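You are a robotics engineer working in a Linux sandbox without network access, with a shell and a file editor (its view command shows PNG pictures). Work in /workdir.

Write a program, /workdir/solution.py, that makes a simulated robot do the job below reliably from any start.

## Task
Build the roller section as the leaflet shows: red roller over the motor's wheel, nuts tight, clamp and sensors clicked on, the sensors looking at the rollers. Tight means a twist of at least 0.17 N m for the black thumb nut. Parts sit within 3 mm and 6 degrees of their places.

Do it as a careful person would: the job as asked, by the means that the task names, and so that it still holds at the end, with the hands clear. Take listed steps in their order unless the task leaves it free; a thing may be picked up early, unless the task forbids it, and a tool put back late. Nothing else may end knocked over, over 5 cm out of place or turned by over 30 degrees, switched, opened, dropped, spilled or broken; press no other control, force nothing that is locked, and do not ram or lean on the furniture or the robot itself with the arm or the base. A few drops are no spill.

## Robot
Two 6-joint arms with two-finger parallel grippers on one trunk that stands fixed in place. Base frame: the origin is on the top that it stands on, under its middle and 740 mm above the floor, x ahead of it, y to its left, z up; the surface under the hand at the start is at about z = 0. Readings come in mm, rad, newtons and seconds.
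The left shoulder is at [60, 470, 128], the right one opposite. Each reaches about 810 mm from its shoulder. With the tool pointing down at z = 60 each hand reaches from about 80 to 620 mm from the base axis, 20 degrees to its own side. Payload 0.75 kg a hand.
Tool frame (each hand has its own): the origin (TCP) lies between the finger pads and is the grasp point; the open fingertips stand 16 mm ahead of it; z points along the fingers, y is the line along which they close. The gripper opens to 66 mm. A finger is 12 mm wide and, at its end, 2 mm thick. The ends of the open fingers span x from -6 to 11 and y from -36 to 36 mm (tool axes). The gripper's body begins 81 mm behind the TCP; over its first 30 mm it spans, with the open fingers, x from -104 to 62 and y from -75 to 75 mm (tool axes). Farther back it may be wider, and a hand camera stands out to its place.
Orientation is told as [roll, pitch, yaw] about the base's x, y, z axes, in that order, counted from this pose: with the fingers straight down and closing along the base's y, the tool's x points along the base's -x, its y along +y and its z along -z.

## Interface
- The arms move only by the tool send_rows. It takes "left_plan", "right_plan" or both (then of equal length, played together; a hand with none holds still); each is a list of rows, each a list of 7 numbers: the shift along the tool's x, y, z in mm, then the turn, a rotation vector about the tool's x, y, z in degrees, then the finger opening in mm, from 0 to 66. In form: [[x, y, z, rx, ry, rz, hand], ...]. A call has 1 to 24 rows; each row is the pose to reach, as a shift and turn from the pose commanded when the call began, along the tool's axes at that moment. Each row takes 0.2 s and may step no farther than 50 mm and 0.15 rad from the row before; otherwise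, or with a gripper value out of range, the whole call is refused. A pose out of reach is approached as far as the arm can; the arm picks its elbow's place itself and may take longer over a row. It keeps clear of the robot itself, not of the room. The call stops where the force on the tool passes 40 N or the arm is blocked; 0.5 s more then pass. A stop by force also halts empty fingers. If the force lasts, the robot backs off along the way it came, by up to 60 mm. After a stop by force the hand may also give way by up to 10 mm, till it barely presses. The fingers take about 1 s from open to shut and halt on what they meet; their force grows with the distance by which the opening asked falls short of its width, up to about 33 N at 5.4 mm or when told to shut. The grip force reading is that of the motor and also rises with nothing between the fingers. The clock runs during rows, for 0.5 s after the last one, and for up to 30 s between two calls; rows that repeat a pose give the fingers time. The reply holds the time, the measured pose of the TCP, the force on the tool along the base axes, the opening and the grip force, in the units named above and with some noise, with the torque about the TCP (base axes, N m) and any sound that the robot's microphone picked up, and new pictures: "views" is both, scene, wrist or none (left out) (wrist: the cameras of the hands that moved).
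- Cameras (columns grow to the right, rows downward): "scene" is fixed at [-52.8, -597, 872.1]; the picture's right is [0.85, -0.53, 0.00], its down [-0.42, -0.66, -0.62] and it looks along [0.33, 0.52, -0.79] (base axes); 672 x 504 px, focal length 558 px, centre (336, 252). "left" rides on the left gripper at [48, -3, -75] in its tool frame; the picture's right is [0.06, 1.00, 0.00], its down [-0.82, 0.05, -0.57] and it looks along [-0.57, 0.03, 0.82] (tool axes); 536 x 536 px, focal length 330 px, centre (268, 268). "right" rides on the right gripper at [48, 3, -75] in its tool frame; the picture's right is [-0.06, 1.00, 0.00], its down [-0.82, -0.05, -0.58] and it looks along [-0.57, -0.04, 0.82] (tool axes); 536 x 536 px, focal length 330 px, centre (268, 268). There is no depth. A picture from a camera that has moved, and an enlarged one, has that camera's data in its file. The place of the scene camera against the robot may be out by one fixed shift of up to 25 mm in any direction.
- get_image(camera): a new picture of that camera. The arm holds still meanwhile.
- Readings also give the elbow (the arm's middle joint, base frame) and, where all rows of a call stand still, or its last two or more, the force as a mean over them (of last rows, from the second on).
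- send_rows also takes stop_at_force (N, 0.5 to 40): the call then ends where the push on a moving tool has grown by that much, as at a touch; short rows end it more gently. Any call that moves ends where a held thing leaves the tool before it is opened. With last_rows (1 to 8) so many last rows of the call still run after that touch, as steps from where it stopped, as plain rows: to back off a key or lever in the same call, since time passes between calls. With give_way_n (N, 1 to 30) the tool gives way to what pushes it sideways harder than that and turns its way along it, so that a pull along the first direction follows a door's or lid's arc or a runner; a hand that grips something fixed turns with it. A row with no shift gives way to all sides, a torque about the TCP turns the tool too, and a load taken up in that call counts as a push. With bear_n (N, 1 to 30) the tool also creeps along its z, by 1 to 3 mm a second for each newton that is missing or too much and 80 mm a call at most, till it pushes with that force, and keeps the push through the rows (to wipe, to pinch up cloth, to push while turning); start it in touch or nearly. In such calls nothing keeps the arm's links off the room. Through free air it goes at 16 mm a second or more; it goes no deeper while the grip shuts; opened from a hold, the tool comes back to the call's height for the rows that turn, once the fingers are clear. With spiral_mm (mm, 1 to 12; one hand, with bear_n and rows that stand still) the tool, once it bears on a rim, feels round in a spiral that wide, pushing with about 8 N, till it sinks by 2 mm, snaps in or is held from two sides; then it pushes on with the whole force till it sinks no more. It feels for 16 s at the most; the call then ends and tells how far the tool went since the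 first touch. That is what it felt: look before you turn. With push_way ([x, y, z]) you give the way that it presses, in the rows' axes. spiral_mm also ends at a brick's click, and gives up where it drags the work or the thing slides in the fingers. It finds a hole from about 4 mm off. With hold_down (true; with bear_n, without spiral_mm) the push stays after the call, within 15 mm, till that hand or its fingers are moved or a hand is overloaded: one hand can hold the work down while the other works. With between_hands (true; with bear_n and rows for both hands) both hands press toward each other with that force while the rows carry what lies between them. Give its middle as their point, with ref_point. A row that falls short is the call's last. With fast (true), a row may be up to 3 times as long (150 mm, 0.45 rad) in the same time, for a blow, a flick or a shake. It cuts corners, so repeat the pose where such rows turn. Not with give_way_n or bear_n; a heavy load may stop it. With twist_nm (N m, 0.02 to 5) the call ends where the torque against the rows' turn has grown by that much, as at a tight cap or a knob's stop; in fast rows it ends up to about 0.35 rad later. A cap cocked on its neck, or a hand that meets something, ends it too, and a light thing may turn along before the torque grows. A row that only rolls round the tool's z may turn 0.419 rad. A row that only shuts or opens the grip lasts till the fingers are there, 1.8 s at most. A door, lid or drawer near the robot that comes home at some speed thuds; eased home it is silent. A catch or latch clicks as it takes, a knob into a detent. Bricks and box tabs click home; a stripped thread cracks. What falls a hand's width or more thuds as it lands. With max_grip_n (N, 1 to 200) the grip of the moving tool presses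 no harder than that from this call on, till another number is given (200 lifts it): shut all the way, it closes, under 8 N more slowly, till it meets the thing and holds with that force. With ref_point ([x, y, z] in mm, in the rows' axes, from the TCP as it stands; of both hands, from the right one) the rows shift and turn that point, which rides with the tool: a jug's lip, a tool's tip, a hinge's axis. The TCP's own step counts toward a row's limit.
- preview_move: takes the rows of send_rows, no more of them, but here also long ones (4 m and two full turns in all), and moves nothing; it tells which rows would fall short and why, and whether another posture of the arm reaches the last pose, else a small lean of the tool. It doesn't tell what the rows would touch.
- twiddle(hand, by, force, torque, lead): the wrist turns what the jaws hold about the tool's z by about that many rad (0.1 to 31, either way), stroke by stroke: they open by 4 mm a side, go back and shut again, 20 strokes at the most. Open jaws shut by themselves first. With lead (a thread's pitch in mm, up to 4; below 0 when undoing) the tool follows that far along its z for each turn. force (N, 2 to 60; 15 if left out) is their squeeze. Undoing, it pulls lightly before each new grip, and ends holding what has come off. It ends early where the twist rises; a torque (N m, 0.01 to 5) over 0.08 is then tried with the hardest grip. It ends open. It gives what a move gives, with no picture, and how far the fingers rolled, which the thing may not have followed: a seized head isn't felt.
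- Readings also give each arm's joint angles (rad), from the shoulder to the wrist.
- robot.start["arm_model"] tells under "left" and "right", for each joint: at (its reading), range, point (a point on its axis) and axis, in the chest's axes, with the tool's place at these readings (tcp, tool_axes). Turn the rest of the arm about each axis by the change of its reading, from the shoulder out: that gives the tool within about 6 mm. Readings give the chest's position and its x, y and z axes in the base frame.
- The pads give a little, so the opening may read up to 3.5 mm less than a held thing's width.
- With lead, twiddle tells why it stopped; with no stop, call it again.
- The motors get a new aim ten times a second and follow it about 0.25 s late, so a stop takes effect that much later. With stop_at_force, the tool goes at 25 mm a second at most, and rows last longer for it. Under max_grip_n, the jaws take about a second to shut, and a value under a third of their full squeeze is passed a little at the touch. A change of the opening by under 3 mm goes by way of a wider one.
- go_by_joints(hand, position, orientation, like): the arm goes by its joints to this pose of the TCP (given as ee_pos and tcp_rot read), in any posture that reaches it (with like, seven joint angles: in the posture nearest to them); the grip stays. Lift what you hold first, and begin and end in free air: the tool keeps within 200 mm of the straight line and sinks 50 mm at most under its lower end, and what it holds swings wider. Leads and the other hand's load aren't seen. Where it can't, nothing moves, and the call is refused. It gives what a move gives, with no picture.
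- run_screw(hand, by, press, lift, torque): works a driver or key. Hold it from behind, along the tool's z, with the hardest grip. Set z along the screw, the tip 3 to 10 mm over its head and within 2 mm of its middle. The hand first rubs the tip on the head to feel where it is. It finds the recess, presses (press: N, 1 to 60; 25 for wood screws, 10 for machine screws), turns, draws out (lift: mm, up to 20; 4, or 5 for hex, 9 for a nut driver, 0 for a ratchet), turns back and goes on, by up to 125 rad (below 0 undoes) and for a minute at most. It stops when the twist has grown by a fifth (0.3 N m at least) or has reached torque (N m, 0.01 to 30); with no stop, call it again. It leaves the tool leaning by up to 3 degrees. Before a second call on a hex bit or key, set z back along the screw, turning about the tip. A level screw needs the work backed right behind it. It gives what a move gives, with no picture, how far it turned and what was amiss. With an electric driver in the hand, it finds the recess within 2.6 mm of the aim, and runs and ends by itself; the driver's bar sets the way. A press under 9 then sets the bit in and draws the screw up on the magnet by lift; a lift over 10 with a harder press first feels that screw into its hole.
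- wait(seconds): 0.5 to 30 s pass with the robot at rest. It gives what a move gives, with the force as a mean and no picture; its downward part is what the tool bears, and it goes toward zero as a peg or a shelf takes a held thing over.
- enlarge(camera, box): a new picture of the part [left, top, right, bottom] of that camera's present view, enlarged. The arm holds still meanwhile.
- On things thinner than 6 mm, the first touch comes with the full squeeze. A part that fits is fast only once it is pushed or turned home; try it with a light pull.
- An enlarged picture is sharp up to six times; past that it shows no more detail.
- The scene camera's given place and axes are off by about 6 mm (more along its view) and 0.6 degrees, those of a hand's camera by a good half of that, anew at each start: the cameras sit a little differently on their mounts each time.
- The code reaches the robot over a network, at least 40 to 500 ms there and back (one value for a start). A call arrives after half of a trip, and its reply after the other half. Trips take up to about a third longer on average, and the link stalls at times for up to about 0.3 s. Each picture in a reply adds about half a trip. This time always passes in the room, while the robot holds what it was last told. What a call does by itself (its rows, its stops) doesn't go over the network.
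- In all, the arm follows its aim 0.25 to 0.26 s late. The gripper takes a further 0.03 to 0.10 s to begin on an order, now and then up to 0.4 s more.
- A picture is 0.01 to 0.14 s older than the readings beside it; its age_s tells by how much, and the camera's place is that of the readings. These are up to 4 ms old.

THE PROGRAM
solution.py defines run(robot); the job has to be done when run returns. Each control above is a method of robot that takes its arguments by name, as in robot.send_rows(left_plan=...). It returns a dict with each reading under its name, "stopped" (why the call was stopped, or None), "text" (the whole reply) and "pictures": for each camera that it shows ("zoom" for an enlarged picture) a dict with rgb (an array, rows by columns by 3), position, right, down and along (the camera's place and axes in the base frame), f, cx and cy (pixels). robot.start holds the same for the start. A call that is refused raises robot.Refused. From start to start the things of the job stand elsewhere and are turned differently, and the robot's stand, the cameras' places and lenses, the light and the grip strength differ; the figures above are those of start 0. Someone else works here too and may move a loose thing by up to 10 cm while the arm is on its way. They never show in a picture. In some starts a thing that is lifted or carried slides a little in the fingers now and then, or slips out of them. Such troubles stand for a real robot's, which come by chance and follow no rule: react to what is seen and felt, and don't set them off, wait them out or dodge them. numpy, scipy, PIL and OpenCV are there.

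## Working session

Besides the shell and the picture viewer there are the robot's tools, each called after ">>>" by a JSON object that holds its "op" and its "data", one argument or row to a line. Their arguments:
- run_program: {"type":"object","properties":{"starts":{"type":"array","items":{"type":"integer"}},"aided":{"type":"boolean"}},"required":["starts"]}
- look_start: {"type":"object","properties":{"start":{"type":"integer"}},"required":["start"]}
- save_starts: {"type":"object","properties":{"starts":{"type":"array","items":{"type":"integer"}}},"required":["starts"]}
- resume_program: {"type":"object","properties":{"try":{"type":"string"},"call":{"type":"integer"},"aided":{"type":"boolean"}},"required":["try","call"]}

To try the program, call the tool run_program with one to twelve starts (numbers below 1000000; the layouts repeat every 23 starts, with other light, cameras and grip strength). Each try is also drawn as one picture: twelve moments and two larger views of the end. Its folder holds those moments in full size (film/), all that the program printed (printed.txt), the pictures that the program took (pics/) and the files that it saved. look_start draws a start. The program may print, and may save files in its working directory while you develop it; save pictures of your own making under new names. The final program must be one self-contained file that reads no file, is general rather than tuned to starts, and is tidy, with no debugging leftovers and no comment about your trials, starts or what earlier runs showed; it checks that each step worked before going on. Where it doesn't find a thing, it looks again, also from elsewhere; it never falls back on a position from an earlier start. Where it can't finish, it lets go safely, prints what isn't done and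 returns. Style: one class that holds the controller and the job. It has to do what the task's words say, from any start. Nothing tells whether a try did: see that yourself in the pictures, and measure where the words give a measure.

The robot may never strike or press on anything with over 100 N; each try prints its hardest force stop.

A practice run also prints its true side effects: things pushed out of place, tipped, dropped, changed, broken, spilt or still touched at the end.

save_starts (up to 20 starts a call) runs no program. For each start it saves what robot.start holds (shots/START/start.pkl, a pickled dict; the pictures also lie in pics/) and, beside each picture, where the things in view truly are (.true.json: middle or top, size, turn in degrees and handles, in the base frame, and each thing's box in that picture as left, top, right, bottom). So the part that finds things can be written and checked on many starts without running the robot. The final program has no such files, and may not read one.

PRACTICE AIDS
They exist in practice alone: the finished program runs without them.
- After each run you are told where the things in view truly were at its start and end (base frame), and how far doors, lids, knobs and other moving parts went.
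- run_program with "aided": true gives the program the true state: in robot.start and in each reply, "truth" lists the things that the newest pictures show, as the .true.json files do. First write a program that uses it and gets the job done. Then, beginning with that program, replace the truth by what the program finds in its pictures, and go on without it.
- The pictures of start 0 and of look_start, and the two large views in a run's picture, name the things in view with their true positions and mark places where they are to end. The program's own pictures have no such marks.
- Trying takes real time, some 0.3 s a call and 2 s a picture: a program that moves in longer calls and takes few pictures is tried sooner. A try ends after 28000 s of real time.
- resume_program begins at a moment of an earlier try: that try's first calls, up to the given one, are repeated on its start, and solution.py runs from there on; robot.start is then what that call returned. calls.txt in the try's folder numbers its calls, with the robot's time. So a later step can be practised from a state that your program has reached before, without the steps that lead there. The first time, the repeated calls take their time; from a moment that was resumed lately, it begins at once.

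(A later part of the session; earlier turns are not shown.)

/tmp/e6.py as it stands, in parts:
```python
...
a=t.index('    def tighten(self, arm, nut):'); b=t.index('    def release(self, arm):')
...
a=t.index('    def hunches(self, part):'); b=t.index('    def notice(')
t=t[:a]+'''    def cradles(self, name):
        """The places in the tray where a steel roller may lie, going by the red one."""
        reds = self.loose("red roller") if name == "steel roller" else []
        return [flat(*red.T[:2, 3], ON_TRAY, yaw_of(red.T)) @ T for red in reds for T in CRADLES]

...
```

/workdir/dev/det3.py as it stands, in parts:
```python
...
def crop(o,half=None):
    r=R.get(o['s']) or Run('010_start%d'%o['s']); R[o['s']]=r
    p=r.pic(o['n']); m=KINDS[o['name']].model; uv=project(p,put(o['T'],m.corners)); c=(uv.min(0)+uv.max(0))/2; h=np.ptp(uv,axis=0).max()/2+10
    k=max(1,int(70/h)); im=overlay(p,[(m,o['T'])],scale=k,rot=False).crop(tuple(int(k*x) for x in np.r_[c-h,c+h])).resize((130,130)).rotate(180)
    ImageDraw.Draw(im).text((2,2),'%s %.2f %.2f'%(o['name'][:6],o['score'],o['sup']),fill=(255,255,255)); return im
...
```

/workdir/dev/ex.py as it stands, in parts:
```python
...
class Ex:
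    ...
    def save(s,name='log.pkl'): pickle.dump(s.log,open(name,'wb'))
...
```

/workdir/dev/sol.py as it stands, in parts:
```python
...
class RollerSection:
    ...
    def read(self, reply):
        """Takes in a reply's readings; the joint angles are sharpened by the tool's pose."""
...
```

>>> {"op": "run_program", "data": {
  "starts": [98,99,100,101,102,103,104,105,106,107,108,109]
}}

```text
start 98: the program ran to its end; ended at 2943 s after 1509 calls; force stops 0; side effects: none; picture: runs/027_start98/film.png
truly, at the start (base frame, mm): gear motor middle [175.0, -300.0, 20.0], turned -103.0 degrees; pink side frame middle [474.0, 238.0, 35.0], turned -91.0 degrees; green side frame middle [467.0, -139.0, 35.0], turned -90.0 degrees; red drive roller middle [337.0, 399.0, 15.0], turned -114.0 degrees; steel roller middle [266.0, 485.0, 15.0], turned -114.0 degrees; steel roller middle [246.0, 440.0, 15.0], turned -114.0 degrees; steel roller middle [225.0, 394.0, 15.0], turned -114.0 degrees; steel roller middle [357.0, 445.0, 15.0], turned -114.0 degrees; steel roller middle [317.0, 353.0, 15.0], turned -114.0 degrees; guide rail middle [302.0, 263.0, 6.0], turned 1.0 degrees; guide rail middle [308.0, -220.0, 6.0], turned 5.0 degrees; end stop middle [613.0, -352.0, 9.0], turned -124.0 degrees; motor clamp middle [267.0, -412.0, 18.0], turned -94.0 degrees; black thumb nut middle [422.0, -285.0, 8.0], turned 90.0 degrees; black thumb nut middle [522.0, -263.0, 8.0], turned 83.0 degrees; black thumb nut middle [415.0, -342.0, 8.0], turned 91.0 degrees
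truly, at the end (base frame, mm): gear motor middle [308.0, 116.0, 36.0], turned -90.0 degrees; pink side frame middle [269.0, 39.0, 50.0], turned -90.0 degrees; green side frame middle [339.0, 40.0, 50.0], turned -90.0 degrees; red drive roller middle [303.0, 134.0, 68.0], turned -89.0 degrees; steel roller middle [304.0, 21.0, 68.0], turned -90.0 degrees; steel roller middle [305.0, 96.0, 68.0], turned -90.0 degrees; steel roller middle [304.0, 58.0, 68.0], turned -90.0 degrees; steel roller middle [305.0, -55.0, 68.0], turned -91.0 degrees; steel roller middle [305.0, -17.0, 68.0], turned -90.0 degrees; guide rail middle [340.0, 39.0, 82.0], turned -90.0 degrees; end stop middle [303.0, 155.0, 85.0], turned -90.0 degrees; guide rail middle [269.0, 40.0, 82.0], turned 90.0 degrees; end stop middle [305.0, -76.0, 85.0], turned 90.0 degrees; motor clamp middle [304.0, 84.0, 34.0], turned -90.0 degrees; black thumb nut middle [339.0, 200.0, 29.0], turned 123.0 degrees; black thumb nut middle [269.0, 200.0, 29.0], turned 140.0 degrees
The roller section is built.

start 99: the program ran to its end; ended at 1322 s after 577 calls; force stops 0; side effects: none; picture: runs/027_start99/film.png
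truly, at the start (base frame, mm): gear motor middle [210.0, -302.0, 20.0], turned -95.0 degrees; pink side frame middle [473.0, 236.0, 35.0], turned -92.0 degrees; green side frame middle [472.0, -143.0, 35.0], turned -88.0 degrees; red drive roller middle [369.0, 386.0, 15.0], turned -112.0 degrees; steel roller middle [295.0, 470.0, 15.0], turned -112.0 degrees; steel roller middle [276.0, 424.0, 15.0], turned -112.0 degrees; steel roller middle [257.0, 377.0, 15.0], turned -112.0 degrees; steel roller middle [388.0, 432.0, 15.0], turned -112.0 degrees; steel roller middle [350.0, 339.0, 15.0], turned -112.0 degrees; guide rail middle [297.0, 270.0, 6.0], turned -6.0 degrees; guide rail middle [235.0, -206.0, 6.0], turned -2.0 degrees; end stop middle [460.0, -414.0, 9.0], turned -50.0 degrees; motor clamp middle [261.0, -424.0, 18.0], turned -84.0 degrees; black thumb nut middle [418.0, -246.0, 8.0], turned 103.0 degrees; black thumb nut middle [414.0, -327.0, 8.0], turned 79.0 degrees; black thumb nut middle [389.0, -386.0, 8.0], turned 66.0 degrees
truly, at the end (base frame, mm): gear motor middle [309.0, 116.0, 36.0], turned -90.0 degrees; pink side frame middle [427.0, 238.0, 9.0], turned -94.0 degrees; green side frame middle [341.0, 40.0, 51.0], turned -90.0 degrees; red drive roller middle [369.0, 386.0, 15.0], turned -112.0 degrees; steel roller middle [295.0, 470.0, 15.0], turned -112.0 degrees; steel roller middle [276.0, 424.0, 15.0], turned -112.0 degrees; steel roller middle [257.0, 377.0, 15.0], turned -112.0 degrees; steel roller middle [388.0, 432.0, 15.0], turned -112.0 degrees; steel roller middle [350.0, 339.0, 15.0], turned -112.0 degrees; guide rail middle [297.0, 270.0, 6.0], turned -6.0 degrees; end stop middle [530.0, 495.0, 9.0], turned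 -127.0 degrees; guide rail middle [235.0, -206.0, 6.0], turned -2.0 degrees; end stop middle [460.0, -414.0, 9.0], turned -50.0 degrees; motor clamp middle [305.0, 84.0, 34.0], turned -90.0 degrees; black thumb nut middle [418.0, -246.0, 8.0], turned 103.0 degrees; black thumb nut middle [414.0, -327.0, 8.0], turned 79.0 degrees
Trying again, as the left arm didn't get there: stopped in row 8 (left hand): the held thing left the tool; the commanded pose is now the measured one.
Trying again, as no pink frame is found.
Trying again, as no pink frame is found.
Trying again, as no pink frame is found.
Trying again, as no pink frame is found.
Trying again, as no pink frame is found.
Stopped, as no pink frame is found. Not mounted: pink frame, nut, nut, nut, nut, steel roller, steel roller, steel roller, steel roller, steel roller, red roller, rail, rail, stop, stop, sensor, sensor

start 100: the program ran to its end; ended at 2313 s after 1554 calls; force stops 0; side effects: none; picture: runs/027_start100/film.png
truly, at the start (base frame, mm): gear motor middle [136.0, -273.0, 20.0], turned -64.0 degrees; pink side frame middle [469.0, 187.0, 35.0], turned -91.0 degrees; green side frame middle [473.0, -206.0, 35.0], turned -88.0 degrees; red drive roller middle [279.0, 349.0, 15.0], turned -113.0 degrees; steel roller middle [206.0, 434.0, 15.0], turned -113.0 degrees; steel roller middle [187.0, 388.0, 15.0], turned -113.0 degrees; steel roller middle [167.0, 341.0, 15.0], turned -113.0 degrees; steel roller middle [298.0, 395.0, 15.0], turned -113.0 degrees; steel roller middle [260.0, 303.0, 15.0], turned -113.0 degrees; guide rail middle [298.0, 238.0, 6.0], turned 4.0 degrees; end stop middle [536.0, 401.0, 9.0], turned -75.0 degrees; guide rail middle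 [315.0, -271.0, 6.0], turned -4.0 degrees; end stop middle [625.0, -335.0, 9.0], turned -83.0 degrees; motor clamp middle [197.0, -447.0, 18.0], turned -102.0 degrees; black thumb nut middle [317.0, -227.0, 8.0], turned 85.0 degrees; black thumb nut middle [390.0, -345.0, 8.0], turned 76.0 degrees
truly, at the end (base frame, mm): gear motor middle [308.0, 66.0, 36.0], turned -90.0 degrees; pink side frame middle [268.0, -9.0, 50.0], turned -90.0 degrees; green side frame middle [339.0, -10.0, 50.0], turned -90.0 degrees; red drive roller middle [305.0, 85.0, 68.0], turned -91.0 degrees; steel roller middle [303.0, -28.0, 68.0], turned -91.0 degrees; steel roller middle [305.0, 9.0, 68.0], turned -91.0 degrees; steel roller middle [305.0, 48.0, 68.0], turned -91.0 degrees; steel roller middle [303.0, -104.0, 68.0], turned -91.0 degrees; steel roller middle [305.0, -66.0, 68.0], turned -91.0 degrees; guide rail middle [268.0, -9.0, 82.0], turned -90.0 degrees; end stop middle [304.0, 106.0, 85.0], turned -91.0 degrees; guide rail middle [340.0, -9.0, 82.0], turned 90.0 degrees; end stop middle [304.0, -125.0, 85.0], turned 89.0 degrees; motor clamp middle [304.0, 34.0, 34.0], turned -90.0 degrees; black thumb nut middle [269.0, 150.0, 29.0], turned 82.0 degrees; black thumb nut middle [339.0, -170.0, 29.0], turned 92.0 degrees
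The roller section is built.

start 101: the program ran to its end; ended at 2782 s after 1570 calls; force stops 0; side effects: none; picture: runs/027_start101/film.png
truly, at the start (base frame, mm): gear motor middle [165.0, -247.0, 20.0], turned -88.0 degrees; pink side frame middle [487.0, 230.0, 35.0], turned -88.0 degrees; green side frame middle [468.0, -161.0, 35.0], turned -91.0 degrees; red drive roller middle [321.0, 433.0, 15.0], turned -100.0 degrees; steel roller middle [230.0, 499.0, 15.0], turned -100.0 degrees; steel roller middle [222.0, 450.0, 15.0], turned -100.0 degrees; steel roller middle [214.0, 400.0, 15.0], turned -100.0 degrees; steel roller middle [329.0, 482.0, 15.0], turned -100.0 degrees; steel roller middle [312.0, 384.0, 15.0], turned -100.0 degrees; guide rail middle [272.0, 292.0, 6.0], turned -4.0 degrees; end stop middle [566.0, 450.0, 9.0], turned -97.0 degrees; guide rail middle [310.0, -188.0, 6.0], turned 2.0 degrees; end stop middle [558.0, -265.0, 9.0], turned -69.0 degrees; motor clamp middle [206.0, -433.0, 18.0], turned -95.0 degrees; black thumb nut middle [375.0, -239.0, 8.0], turned 90.0 degrees; black thumb nut middle [411.0, -318.0, 8.0], turned 113.0 degrees
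truly, at the end (base frame, mm): gear motor middle [309.0, 116.0, 36.0], turned -91.0 degrees; pink side frame middle [268.0, 40.0, 50.0], turned -90.0 degrees; green side frame middle [340.0, 40.0, 50.0], turned -90.0 degrees; red drive roller middle [306.0, 135.0, 68.0], turned -90.0 degrees; steel roller middle [306.0, 59.0, 68.0], turned -90.0 degrees; steel roller middle [306.0, 21.0, 68.0], turned -91.0 degrees; steel roller middle [306.0, 97.0, 68.0], turned -90.0 degrees; steel roller middle [306.0, -18.0, 68.0], turned -90.0 degrees; guide rail middle [340.0, 40.0, 82.0], turned -91.0 degrees; end stop middle [305.0, 157.0, 85.0], turned -90.0 degrees; guide rail middle [269.0, 41.0, 82.0], turned 90.0 degrees; end stop middle [304.0, -75.0, 85.0], turned -90.0 degrees; motor clamp middle [304.0, 84.0, 34.0], turned -90.0 degrees; black thumb nut middle [270.0, 200.0, 29.0], turned 111.0 degrees; black thumb nut middle [340.0, 200.0, 29.0], turned 170.0 degrees; end sensor middle [365.0, -36.0, 88.0], turned -90.0 degrees
Trying again, as the pink frame has slid too far in the fingers.
The roller section is built.

start 102: the program ran to its end; ended at 2904 s after 1561 calls; force stops 0; side effects: none; picture: runs/027_start102/film.png
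truly, at the start (base frame, mm): gear motor middle [141.0, -222.0, 20.0], turned -103.0 degrees; pink side frame middle [478.0, 228.0, 35.0], turned -87.0 degrees; green side frame middle [473.0, -152.0, 35.0], turned -91.0 degrees; red drive roller middle [307.0, 411.0, 15.0], turned -77.0 degrees; steel roller middle [198.0, 438.0, 15.0], turned -77.0 degrees; steel roller middle [210.0, 389.0, 15.0], turned -77.0 degrees; steel roller middle [221.0, 340.0, 15.0], turned -77.0 degrees; steel roller middle [296.0, 460.0, 15.0], turned -77.0 degrees; steel roller middle [318.0, 363.0, 15.0], turned -77.0 degrees; guide rail middle [316.0, 274.0, 6.0], turned -2.0 degrees; end stop middle [520.0, 507.0, 9.0], turned -121.0 degrees; guide rail middle [291.0, -210.0, 6.0], turned -4.0 degrees; end stop middle [558.0, -275.0, 9.0], turned -123.0 degrees; motor clamp middle [130.0, -357.0, 18.0], turned -118.0 degrees; black thumb nut middle [365.0, -270.0, 8.0], turned 101.0 degrees; black thumb nut middle [274.0, -333.0, 8.0], turned 128.0 degrees
truly, at the end (base frame, mm): gear motor middle [309.0, 116.0, 36.0], turned -91.0 degrees; pink side frame middle [268.0, 40.0, 50.0], turned -90.0 degrees; green side frame middle [339.0, 39.0, 50.0], turned -90.0 degrees; red drive roller middle [304.0, 135.0, 68.0], turned -91.0 degrees; steel roller middle [305.0, 97.0, 68.0], turned -91.0 degrees; steel roller middle [305.0, 59.0, 68.0], turned -91.0 degrees; steel roller middle [304.0, 21.0, 68.0], turned -91.0 degrees; steel roller middle [304.0, -55.0, 68.0], turned -91.0 degrees; steel roller middle [304.0, -17.0, 68.0], turned -91.0 degrees; guide rail middle [340.0, 39.0, 82.0], turned -90.0 degrees; end stop middle [303.0, 156.0, 85.0], turned -91.0 degrees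; guide rail middle [269.0, 41.0, 82.0], turned 90.0 degrees; end stop middle [303.0, -77.0, 85.0], turned -91.0 degrees; motor clamp middle [304.0, 84.0, 34.0], turned 90.0 degrees; black thumb nut middle [339.0, 200.0, 29.0], turned 92.0 degrees; black thumb nut middle [268.0, -120.0, 29.0], turned 172.0 degrees
The roller section is built.

start 103: the program ran to its end; ended at 2351 s after 1516 calls; force stops 0; side effects: none; picture: runs/027_start103/film.png
truly, at the start (base frame, mm): gear motor middle [239.0, -284.0, 20.0], turned -74.0 degrees; pink side frame middle [480.0, 260.0, 35.0], turned -86.0 degrees; green side frame middle [482.0, -118.0, 35.0], turned -91.0 degrees; steel roller middle [216.0, 458.0, 15.0], turned -80.0 degrees; steel roller middle [225.0, 408.0, 15.0], turned -80.0 degrees; steel roller middle [234.0, 359.0, 15.0], turned -80.0 degrees; steel roller middle [314.0, 476.0, 15.0], turned -80.0 degrees; steel roller middle [332.0, 377.0, 15.0], turned -80.0 degrees; guide rail middle [248.0, 296.0, 6.0], turned 1.0 degrees; end stop middle [611.0, 432.0, 9.0], turned -118.0 degrees; guide rail middle [333.0, -200.0, 6.0], turned -9.0 degrees; end stop middle [540.0, -376.0, 9.0], turned -74.0 degrees; motor clamp middle [135.0, -303.0, 18.0], turned -96.0 degrees; black thumb nut middle [405.0, -281.0, 8.0], turned 96.0 degrees; black thumb nut middle [457.0, -339.0, 8.0], turned 123.0 degrees; black thumb nut middle [430.0, -408.0, 8.0], turned 103.0 degrees
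truly, at the end (base frame, mm): gear motor middle [308.0, 115.0, 36.0], turned -90.0 degrees; pink side frame middle [268.0, 40.0, 50.0], turned -90.0 degrees; green side frame middle [339.0, 39.0, 50.0], turned -90.0 degrees; red drive roller middle [303.0, 135.0, 68.0], turned -91.0 degrees; steel roller middle [304.0, 97.0, 68.0], turned -91.0 degrees; steel roller middle [303.0, 58.0, 68.0], turned -91.0 degrees; steel roller middle [302.0, 20.0, 68.0], turned -91.0 degrees; steel roller middle [302.0, -55.0, 68.0], turned -91.0 degrees; steel roller middle [303.0, -17.0, 68.0], turned -91.0 degrees; guide rail middle [338.0, 39.0, 82.0], turned -90.0 degrees; end stop middle [303.0, 156.0, 85.0], turned -91.0 degrees; guide rail middle [269.0, 41.0, 82.0], turned 90.0 degrees; end stop middle [304.0, -76.0, 85.0], turned -91.0 degrees; motor clamp middle [303.0, 84.0, 34.0], turned -90.0 degrees; black thumb nut middle [268.0, -120.0, 29.0], turned 87.0 degrees; black thumb nut middle [338.0, 200.0, 29.0], turned 118.0 degrees
The roller section is built.

start 104: the program ran to its end; ended at 2378 s after 1543 calls; force stops 0; side effects: none; picture: runs/027_start104/film.png
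truly, at the start (base frame, mm): gear motor middle [126.0, -278.0, 20.0], turned -58.0 degrees; pink side frame middle [472.0, 212.0, 35.0], turned -90.0 degrees; green side frame middle [480.0, -155.0, 35.0], turned -90.0 degrees; red drive roller middle [288.0, 387.0, 15.0], turned -100.0 degrees; steel roller middle [198.0, 453.0, 15.0], turned -100.0 degrees; steel roller middle [190.0, 404.0, 15.0], turned -100.0 degrees; steel roller middle [181.0, 355.0, 15.0], turned -100.0 degrees; steel roller middle [297.0, 436.0, 15.0], turned -100.0 degrees; steel roller middle [279.0, 337.0, 15.0], turned -100.0 degrees; guide rail middle [322.0, 265.0, 6.0], turned -9.0 degrees; end stop middle [561.0, 474.0, 9.0], turned -126.0 degrees; guide rail middle [297.0, -200.0, 6.0], turned -15.0 degrees; end stop middle [583.0, -294.0, 9.0], turned -91.0 degrees; motor clamp middle [221.0, -314.0, 18.0], turned -91.0 degrees; black thumb nut middle [396.0, -273.0, 8.0], turned 103.0 degrees; black thumb nut middle [363.0, -333.0, 8.0], turned 103.0 degrees
truly, at the end (base frame, mm): gear motor middle [308.0, 116.0, 36.0], turned -90.0 degrees; pink side frame middle [268.0, 41.0, 50.0], turned -90.0 degrees; green side frame middle [338.0, 39.0, 50.0], turned -90.0 degrees; red drive roller middle [303.0, 135.0, 68.0], turned -92.0 degrees; steel roller middle [303.0, 97.0, 68.0], turned -92.0 degrees; steel roller middle [303.0, 58.0, 68.0], turned -92.0 degrees; steel roller middle [302.0, 21.0, 68.0], turned -92.0 degrees; steel roller middle [302.0, -55.0, 68.0], turned -92.0 degrees; steel roller middle [303.0, -17.0, 68.0], turned -92.0 degrees; guide rail middle [338.0, 38.0, 82.0], turned -90.0 degrees; end stop middle [304.0, 156.0, 85.0], turned -91.0 degrees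; guide rail middle [269.0, 41.0, 82.0], turned 90.0 degrees; end stop middle [302.0, -77.0, 85.0], turned 88.0 degrees; motor clamp middle [304.0, 84.0, 34.0], turned -90.0 degrees; black thumb nut middle [269.0, 200.0, 29.0], turned 56.0 degrees; black thumb nut middle [339.0, 200.0, 29.0], turned 146.0 degrees
Trying again, as the clamp has come loose.
The roller section is built.

start 105: the program ran to its end; ended at 2414 s after 1530 calls; force stops 0; side effects: none; picture: runs/027_start105/film.png
truly, at the start (base frame, mm): gear motor middle [119.0, -185.0, 20.0], turned -76.0 degrees; pink side frame middle [474.0, 227.0, 35.0], turned -92.0 degrees; green side frame middle [467.0, -188.0, 35.0], turned -90.0 degrees; red drive roller middle [345.0, 445.0, 15.0], turned -100.0 degrees; steel roller middle [255.0, 512.0, 15.0], turned -100.0 degrees; steel roller middle [246.0, 463.0, 15.0], turned -100.0 degrees; steel roller middle [238.0, 414.0, 15.0], turned -100.0 degrees; steel roller middle [354.0, 495.0, 15.0], turned -100.0 degrees; steel roller middle [336.0, 396.0, 15.0], turned -100.0 degrees; guide rail middle [269.0, 278.0, 6.0], turned -3.0 degrees; end stop middle [582.0, 380.0, 9.0], turned -111.0 degrees; guide rail middle [331.0, -194.0, 6.0], turned 11.0 degrees; end stop middle [495.0, -424.0, 9.0], turned -54.0 degrees; motor clamp middle [189.0, -391.0, 18.0], turned -88.0 degrees; black thumb nut middle [257.0, -263.0, 8.0], turned 77.0 degrees; black thumb nut middle [409.0, -323.0, 8.0], turned 56.0 degrees
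truly, at the end (base frame, mm): gear motor middle [309.0, 117.0, 36.0], turned -90.0 degrees; pink side frame middle [269.0, 41.0, 50.0], turned -90.0 degrees; green side frame middle [340.0, 39.0, 50.0], turned -90.0 degrees; red drive roller middle [304.0, 135.0, 68.0], turned -91.0 degrees; steel roller middle [304.0, 59.0, 68.0], turned -92.0 degrees; steel roller middle [304.0, 21.0, 68.0], turned -92.0 degrees; steel roller middle [303.0, -54.0, 68.0], turned -92.0 degrees; steel roller middle [306.0, 96.0, 68.0], turned -92.0 degrees; steel roller middle [303.0, -16.0, 68.0], turned -92.0 degrees; guide rail middle [340.0, 38.0, 82.0], turned -90.0 degrees; end stop middle [305.0, 156.0, 85.0], turned -92.0 degrees; guide rail middle [270.0, 41.0, 82.0], turned 90.0 degrees; end stop middle [304.0, -76.0, 85.0], turned -92.0 degrees; motor clamp middle [305.0, 84.0, 34.0], turned 90.0 degrees; black thumb nut middle [269.0, -120.0, 29.0], turned 99.0 degrees; black thumb nut middle [340.0, 200.0, 29.0], turned 69.0 degrees
The roller section is built.

start 106: the program ran to its end; ended at 2282 s after 1554 calls; force stops 0; side effects: none; picture: runs/027_start106/film.png
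truly, at the start (base frame, mm): gear motor middle [187.0, -277.0, 20.0], turned -115.0 degrees; pink side frame middle [475.0, 254.0, 35.0], turned -90.0 degrees; green side frame middle [470.0, -124.0, 35.0], turned -92.0 degrees; red drive roller middle [310.0, 385.0, 15.0], turned -94.0 degrees; steel roller middle [214.0, 443.0, 15.0], turned -94.0 degrees; steel roller middle [211.0, 393.0, 15.0], turned -94.0 degrees; steel roller middle [207.0, 343.0, 15.0], turned -94.0 degrees; steel roller middle [314.0, 435.0, 15.0], turned -94.0 degrees; steel roller middle [307.0, 335.0, 15.0], turned -94.0 degrees; guide rail middle [329.0, 258.0, 6.0], turned 6.0 degrees; end stop middle [462.0, 523.0, 9.0], turned -56.0 degrees; guide rail middle [299.0, -190.0, 6.0], turned -2.0 degrees; end stop middle [470.0, -435.0, 9.0], turned -62.0 degrees; motor clamp middle [208.0, -412.0, 18.0], turned -103.0 degrees; black thumb nut middle [390.0, -249.0, 8.0], turned 70.0 degrees; black thumb nut middle [333.0, -354.0, 8.0], turned 123.0 degrees
truly, at the end (base frame, mm): gear motor middle [308.0, 116.0, 36.0], turned -90.0 degrees; pink side frame middle [269.0, 40.0, 50.0], turned -90.0 degrees; green side frame middle [339.0, 40.0, 50.0], turned -90.0 degrees; red drive roller middle [304.0, 135.0, 68.0], turned -90.0 degrees; steel roller middle [304.0, 98.0, 68.0], turned -91.0 degrees; steel roller middle [304.0, 59.0, 68.0], turned -90.0 degrees; steel roller middle [303.0, 22.0, 68.0], turned -91.0 degrees; steel roller middle [303.0, -54.0, 68.0], turned -90.0 degrees; steel roller middle [303.0, -17.0, 68.0], turned -91.0 degrees; guide rail middle [339.0, 39.0, 82.0], turned -90.0 degrees; end stop middle [304.0, 155.0, 85.0], turned -91.0 degrees; guide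 rail middle [269.0, 41.0, 82.0], turned 90.0 degrees; end stop middle [304.0, -76.0, 85.0], turned -91.0 degrees; motor clamp middle [304.0, 84.0, 34.0], turned 90.0 degrees; black thumb nut middle [269.0, 200.0, 29.0], turned 80.0 degrees; black thumb nut middle [269.0, -120.0, 29.0], turned 116.0 degrees
The roller section is built.

start 107: the program ran to its end; ended at 2703 s after 1575 calls; force stops 0; side effects: none; picture: runs/027_start107/film.png
truly, at the start (base frame, mm): pink side frame middle [477.0, 249.0, 35.0], turned -94.0 degrees; green side frame middle [476.0, -147.0, 35.0], turned -92.0 degrees; red drive roller middle [341.0, 436.0, 15.0], turned -74.0 degrees; steel roller middle [232.0, 457.0, 15.0], turned -74.0 degrees; steel roller middle [245.0, 409.0, 15.0], turned -74.0 degrees; steel roller middle [259.0, 361.0, 15.0], turned -74.0 degrees; steel roller middle [328.0, 484.0, 15.0], turned -74.0 degrees; steel roller middle [355.0, 388.0, 15.0], turned -74.0 degrees; guide rail middle [267.0, 262.0, 6.0], turned -7.0 degrees; end stop middle [616.0, 446.0, 9.0], turned -91.0 degrees; guide rail middle [331.0, -198.0, 6.0], turned -3.0 degrees; end stop middle [614.0, -296.0, 9.0], turned -82.0 degrees; motor clamp middle [263.0, -268.0, 18.0], turned -82.0 degrees; black thumb nut middle [379.0, -276.0, 8.0], turned 93.0 degrees; black thumb nut middle [312.0, -370.0, 8.0], turned 120.0 degrees; black thumb nut middle [442.0, -384.0, 8.0], turned 93.0 degrees
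truly, at the end (base frame, mm): gear motor middle [308.0, 115.0, 36.0], turned -90.0 degrees; pink side frame middle [269.0, 40.0, 50.0], turned -90.0 degrees; green side frame middle [338.0, 39.0, 50.0], turned -90.0 degrees; red drive roller middle [304.0, 134.0, 68.0], turned -91.0 degrees; steel roller middle [303.0, 96.0, 68.0], turned -91.0 degrees; steel roller middle [303.0, 21.0, 68.0], turned -92.0 degrees; steel roller middle [304.0, 58.0, 68.0], turned -91.0 degrees; steel roller middle [303.0, -56.0, 68.0], turned -91.0 degrees; steel roller middle [303.0, -17.0, 68.0], turned -91.0 degrees; guide rail middle [339.0, 39.0, 82.0], turned -90.0 degrees; end stop middle [303.0, 155.0, 85.0], turned -91.0 degrees; guide rail middle [269.0, 41.0, 82.0], turned 90.0 degrees; end stop middle [303.0, -77.0, 85.0], turned 89.0 degrees; motor clamp middle [304.0, 84.0, 34.0], turned -90.0 degrees; black thumb nut middle [339.0, 200.0, 29.0], turned 89.0 degrees; black thumb nut middle [269.0, 200.0, 29.0], turned 85.0 degrees
The roller section is built.

start 108: the program ran to its end; ended at 2394 s after 1485 calls; force stops 0; side effects: none; picture: runs/027_start108/film.png
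truly, at the start (base frame, mm): gear motor middle [216.0, -314.0, 20.0], turned -127.0 degrees; pink side frame middle [480.0, 221.0, 35.0], turned -90.0 degrees; green side frame middle [480.0, -155.0, 35.0], turned -90.0 degrees; red drive roller middle [300.0, 426.0, 15.0], turned -86.0 degrees; steel roller middle [197.0, 470.0, 15.0], turned -86.0 degrees; steel roller middle [201.0, 420.0, 15.0], turned -86.0 degrees; steel roller middle [204.0, 370.0, 15.0], turned -86.0 degrees; steel roller middle [297.0, 476.0, 15.0], turned -86.0 degrees; steel roller middle [304.0, 376.0, 15.0], turned -86.0 degrees; guide rail middle [308.0, 269.0, 6.0], turned -12.0 degrees; end stop middle [595.0, 438.0, 9.0], turned -118.0 degrees; guide rail middle [305.0, -201.0, 6.0], turned -8.0 degrees; end stop middle [493.0, -396.0, 9.0], turned -114.0 degrees; motor clamp middle [325.0, -413.0, 18.0], turned -77.0 degrees; black thumb nut middle [425.0, -144.0, 8.0], turned 122.0 degrees; black thumb nut middle [411.0, -304.0, 8.0], turned 70.0 degrees
truly, at the end (base frame, mm): gear motor middle [309.0, 117.0, 36.0], turned -90.0 degrees; pink side frame middle [269.0, 41.0, 50.0], turned -90.0 degrees; green side frame middle [340.0, 40.0, 50.0], turned -90.0 degrees; red drive roller middle [305.0, 136.0, 68.0], turned -90.0 degrees; steel roller middle [306.0, 98.0, 68.0], turned -90.0 degrees; steel roller middle [304.0, 60.0, 68.0], turned -90.0 degrees; steel roller middle [305.0, 22.0, 68.0], turned -90.0 degrees; steel roller middle [304.0, -54.0, 68.0], turned -91.0 degrees; steel roller middle [305.0, -17.0, 68.0], turned -91.0 degrees; guide rail middle [340.0, 40.0, 82.0], turned -90.0 degrees; end stop middle [305.0, 156.0, 85.0], turned -90.0 degrees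; guide rail middle [270.0, 41.0, 82.0], turned 90.0 degrees; end stop middle [305.0, -76.0, 85.0], turned -90.0 degrees; motor clamp middle [304.0, 84.0, 34.0], turned 90.0 degrees; black thumb nut middle [269.0, 200.0, 29.0], turned 173.0 degrees; black thumb nut middle [339.0, -120.0, 29.0], turned 69.0 degrees
The roller section is built.

start 109: the program ran to its end; ended at 2630 s after 1765 calls; force stops 0; side effects: none; picture: runs/027_start109/film.png
truly, at the start (base frame, mm): gear motor middle [165.0, -238.0, 20.0], turned -92.0 degrees; pink side frame middle [473.0, 187.0, 35.0], turned -90.0 degrees; green side frame middle [467.0, -228.0, 35.0], turned -91.0 degrees; red drive roller middle [291.0, 377.0, 15.0], turned -66.0 degrees; steel roller middle [179.0, 382.0, 15.0], turned -66.0 degrees; steel roller middle [199.0, 336.0, 15.0], turned -66.0 degrees; steel roller middle [220.0, 291.0, 15.0], turned -66.0 degrees; steel roller middle [270.0, 423.0, 15.0], turned -66.0 degrees; steel roller middle [311.0, 332.0, 15.0], turned -66.0 degrees; guide rail middle [276.0, 216.0, 6.0], turned 3.0 degrees; end stop middle [577.0, 378.0, 9.0], turned -122.0 degrees; guide rail middle [333.0, -238.0, 6.0], turned -3.0 degrees; end stop middle [558.0, -328.0, 9.0], turned -121.0 degrees; motor clamp middle [174.0, -387.0, 18.0], turned -97.0 degrees; black thumb nut middle [336.0, -362.0, 8.0], turned 88.0 degrees; black thumb nut middle [398.0, -376.0, 8.0], turned 111.0 degrees
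truly, at the end (base frame, mm): gear motor middle [309.0, 66.0, 36.0], turned -91.0 degrees; pink side frame middle [268.0, -10.0, 50.0], turned -90.0 degrees; green side frame middle [339.0, -11.0, 50.0], turned -90.0 degrees; red drive roller middle [305.0, 85.0, 68.0], turned -91.0 degrees; steel roller middle [304.0, 46.0, 68.0], turned 89.0 degrees; steel roller middle [302.0, 9.0, 68.0], turned -91.0 degrees; steel roller middle [303.0, -28.0, 68.0], turned -91.0 degrees; steel roller middle [303.0, -105.0, 68.0], turned -91.0 degrees; steel roller middle [305.0, -67.0, 68.0], turned -91.0 degrees; guide rail middle [268.0, -10.0, 82.0], turned -90.0 degrees; end stop middle [304.0, 106.0, 85.0], turned 89.0 degrees; guide rail middle [340.0, -11.0, 82.0], turned 90.0 degrees; end stop middle [303.0, -126.0, 85.0], turned -91.0 degrees; motor clamp middle [304.0, 34.0, 34.0], turned -90.0 degrees; black thumb nut middle [270.0, 150.0, 29.0], turned 120.0 degrees; black thumb nut middle [340.0, 150.0, 29.0], turned 115.0 degrees
Trying again, as the right arm didn't get there: out of reach.
Trying again, as the green frame has slid too far in the fingers.
Trying again, as the left arm didn't get there: out of reach.
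Trying again, as the stop doesn't go onto its seat.
The roller section is built.
```

```bash
cd /workdir; cp -r src src_027; cp solution.py dev/solution_027.py; ls runs/027_start100 runs/027_start100/film; python -c "
from PIL import Image
for f in ['runs/027_start100/film.png']: print(Image.open(f).size)
import glob
for f in sorted(glob.glob('runs/027_start100/film/*.png')): print(f,Image.open(f).size)"
```

```text
runs/027_start100:
calls.txt
film
film.png
pics
printed.txt
solution.py

runs/027_start100/film:
00_0s.png
01_61s.png
02_122s.png
03_228s.png
04_359s.png
05_551s.png
06_798s.png
07_983s.png
08_1210s.png
09_1569s.png
10_1930s.png
11_2313s.png
(1280, 1000)
runs/027_start100/film/00_0s.png (640, 400)
runs/027_start100/film/01_61s.png (640, 400)
runs/027_start100/film/02_122s.png (640, 400)
runs/027_start100/film/03_228s.png (640, 400)
runs/027_start100/film/04_359s.png (640, 400)
runs/027_start100/film/05_551s.png (640, 400)
runs/027_start100/film/06_798s.png (640, 400)
runs/027_start100/film/07_983s.png (640, 400)
runs/027_start100/film/08_1210s.png (640, 400)
runs/027_start100/film/09_1569s.png (640, 400)
runs/027_start100/film/10_1930s.png (640, 400)
runs/027_start100/film/11_2313s.png (640, 400)
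```

View /workdir/runs/027_start99/film.png

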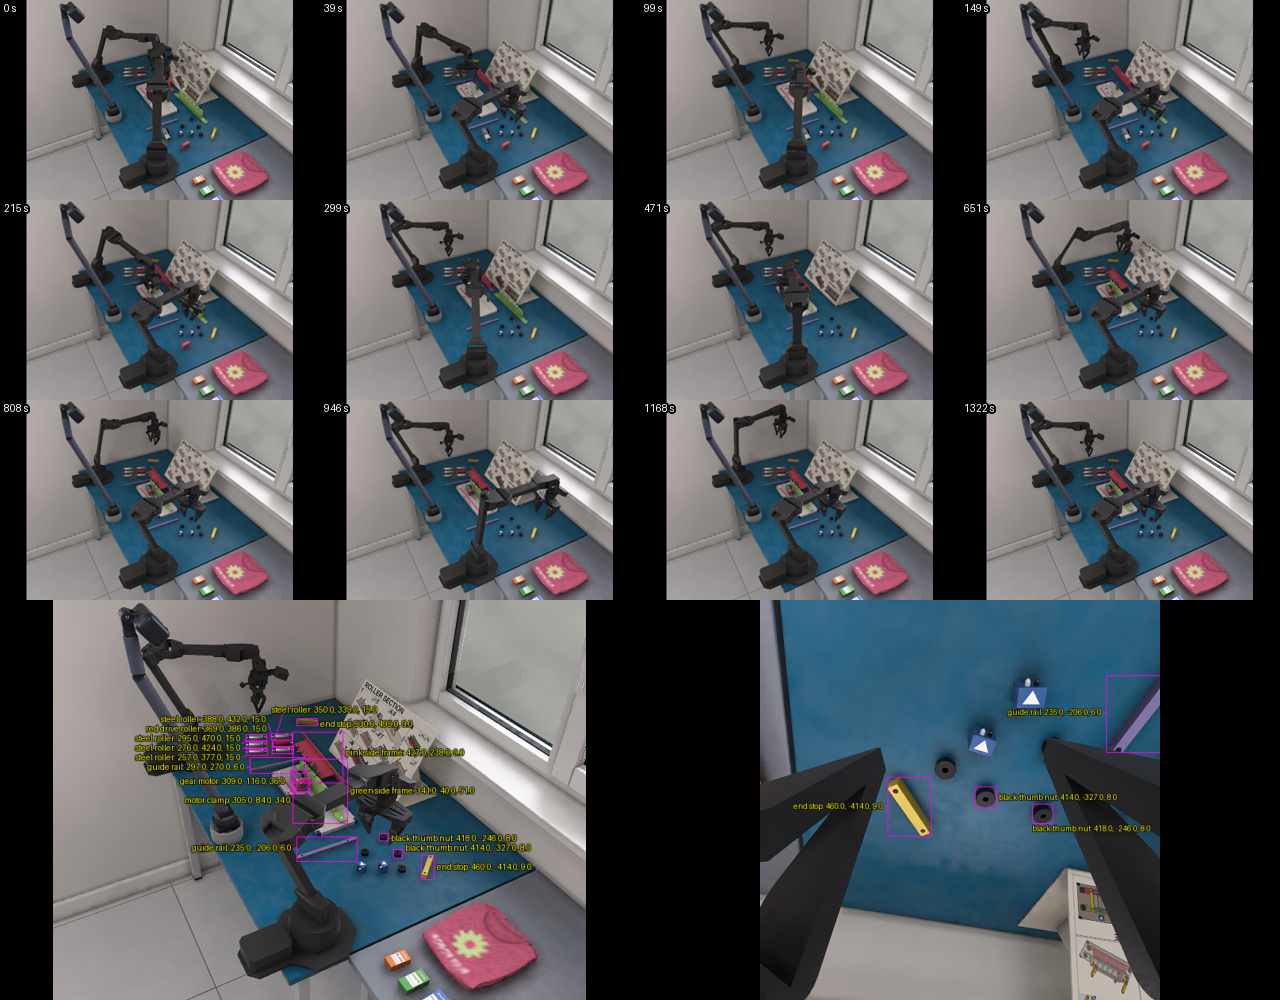

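```bash
cd /workdir; cat > dev/endview.py <<'EOF'
import sys,glob
from PIL import Image, ImageDraw
runs=sorted(glob.glob('/workdir/runs/%s_start*/'%sys.argv[1]),key=lambda s:int(s.split('start')[-1][:-1]))
runs=[r for r in runs if 'is built' in open(r+'printed.txt').read()]
W=400
M=Image.new('RGB',(4*W,((len(runs)+3)//4)*W))
for i,r in enumerate(runs):
    f=sorted(glob.glob(r+'pics/*.png'),key=lambda s:int(s.split('/')[-1].split('_')[0]))[-1]
    im=Image.open(f).convert('RGB').rotate(180).resize((W,W),Image.LANCZOS); ImageDraw.Draw(im).text((4,4),r.split('/')[-2],fill=(255,255,0)); M.paste(im,(i%4*W,i//4*W))
M.save('/tmp/a.png')
M=Image.new('RGB',(4*W,((len(runs)+3)//4)*W))
for i,r in enumerate(runs):
    im=Image.open(r+'film/'+sorted(__import__('os').listdir(r+'film'))[-1]).convert('RGB').crop((235,120,415,300)).resize((W,W),Image.LANCZOS); ImageDraw.Draw(im).text((4,4),r.split('/')[-2],fill=(255,255,0)); M.paste(im,(i%4*W,i//4*W))
M.save('/tmp/b.png')
EOF
python dev/endview.py 027
```

```text
(no output)
```

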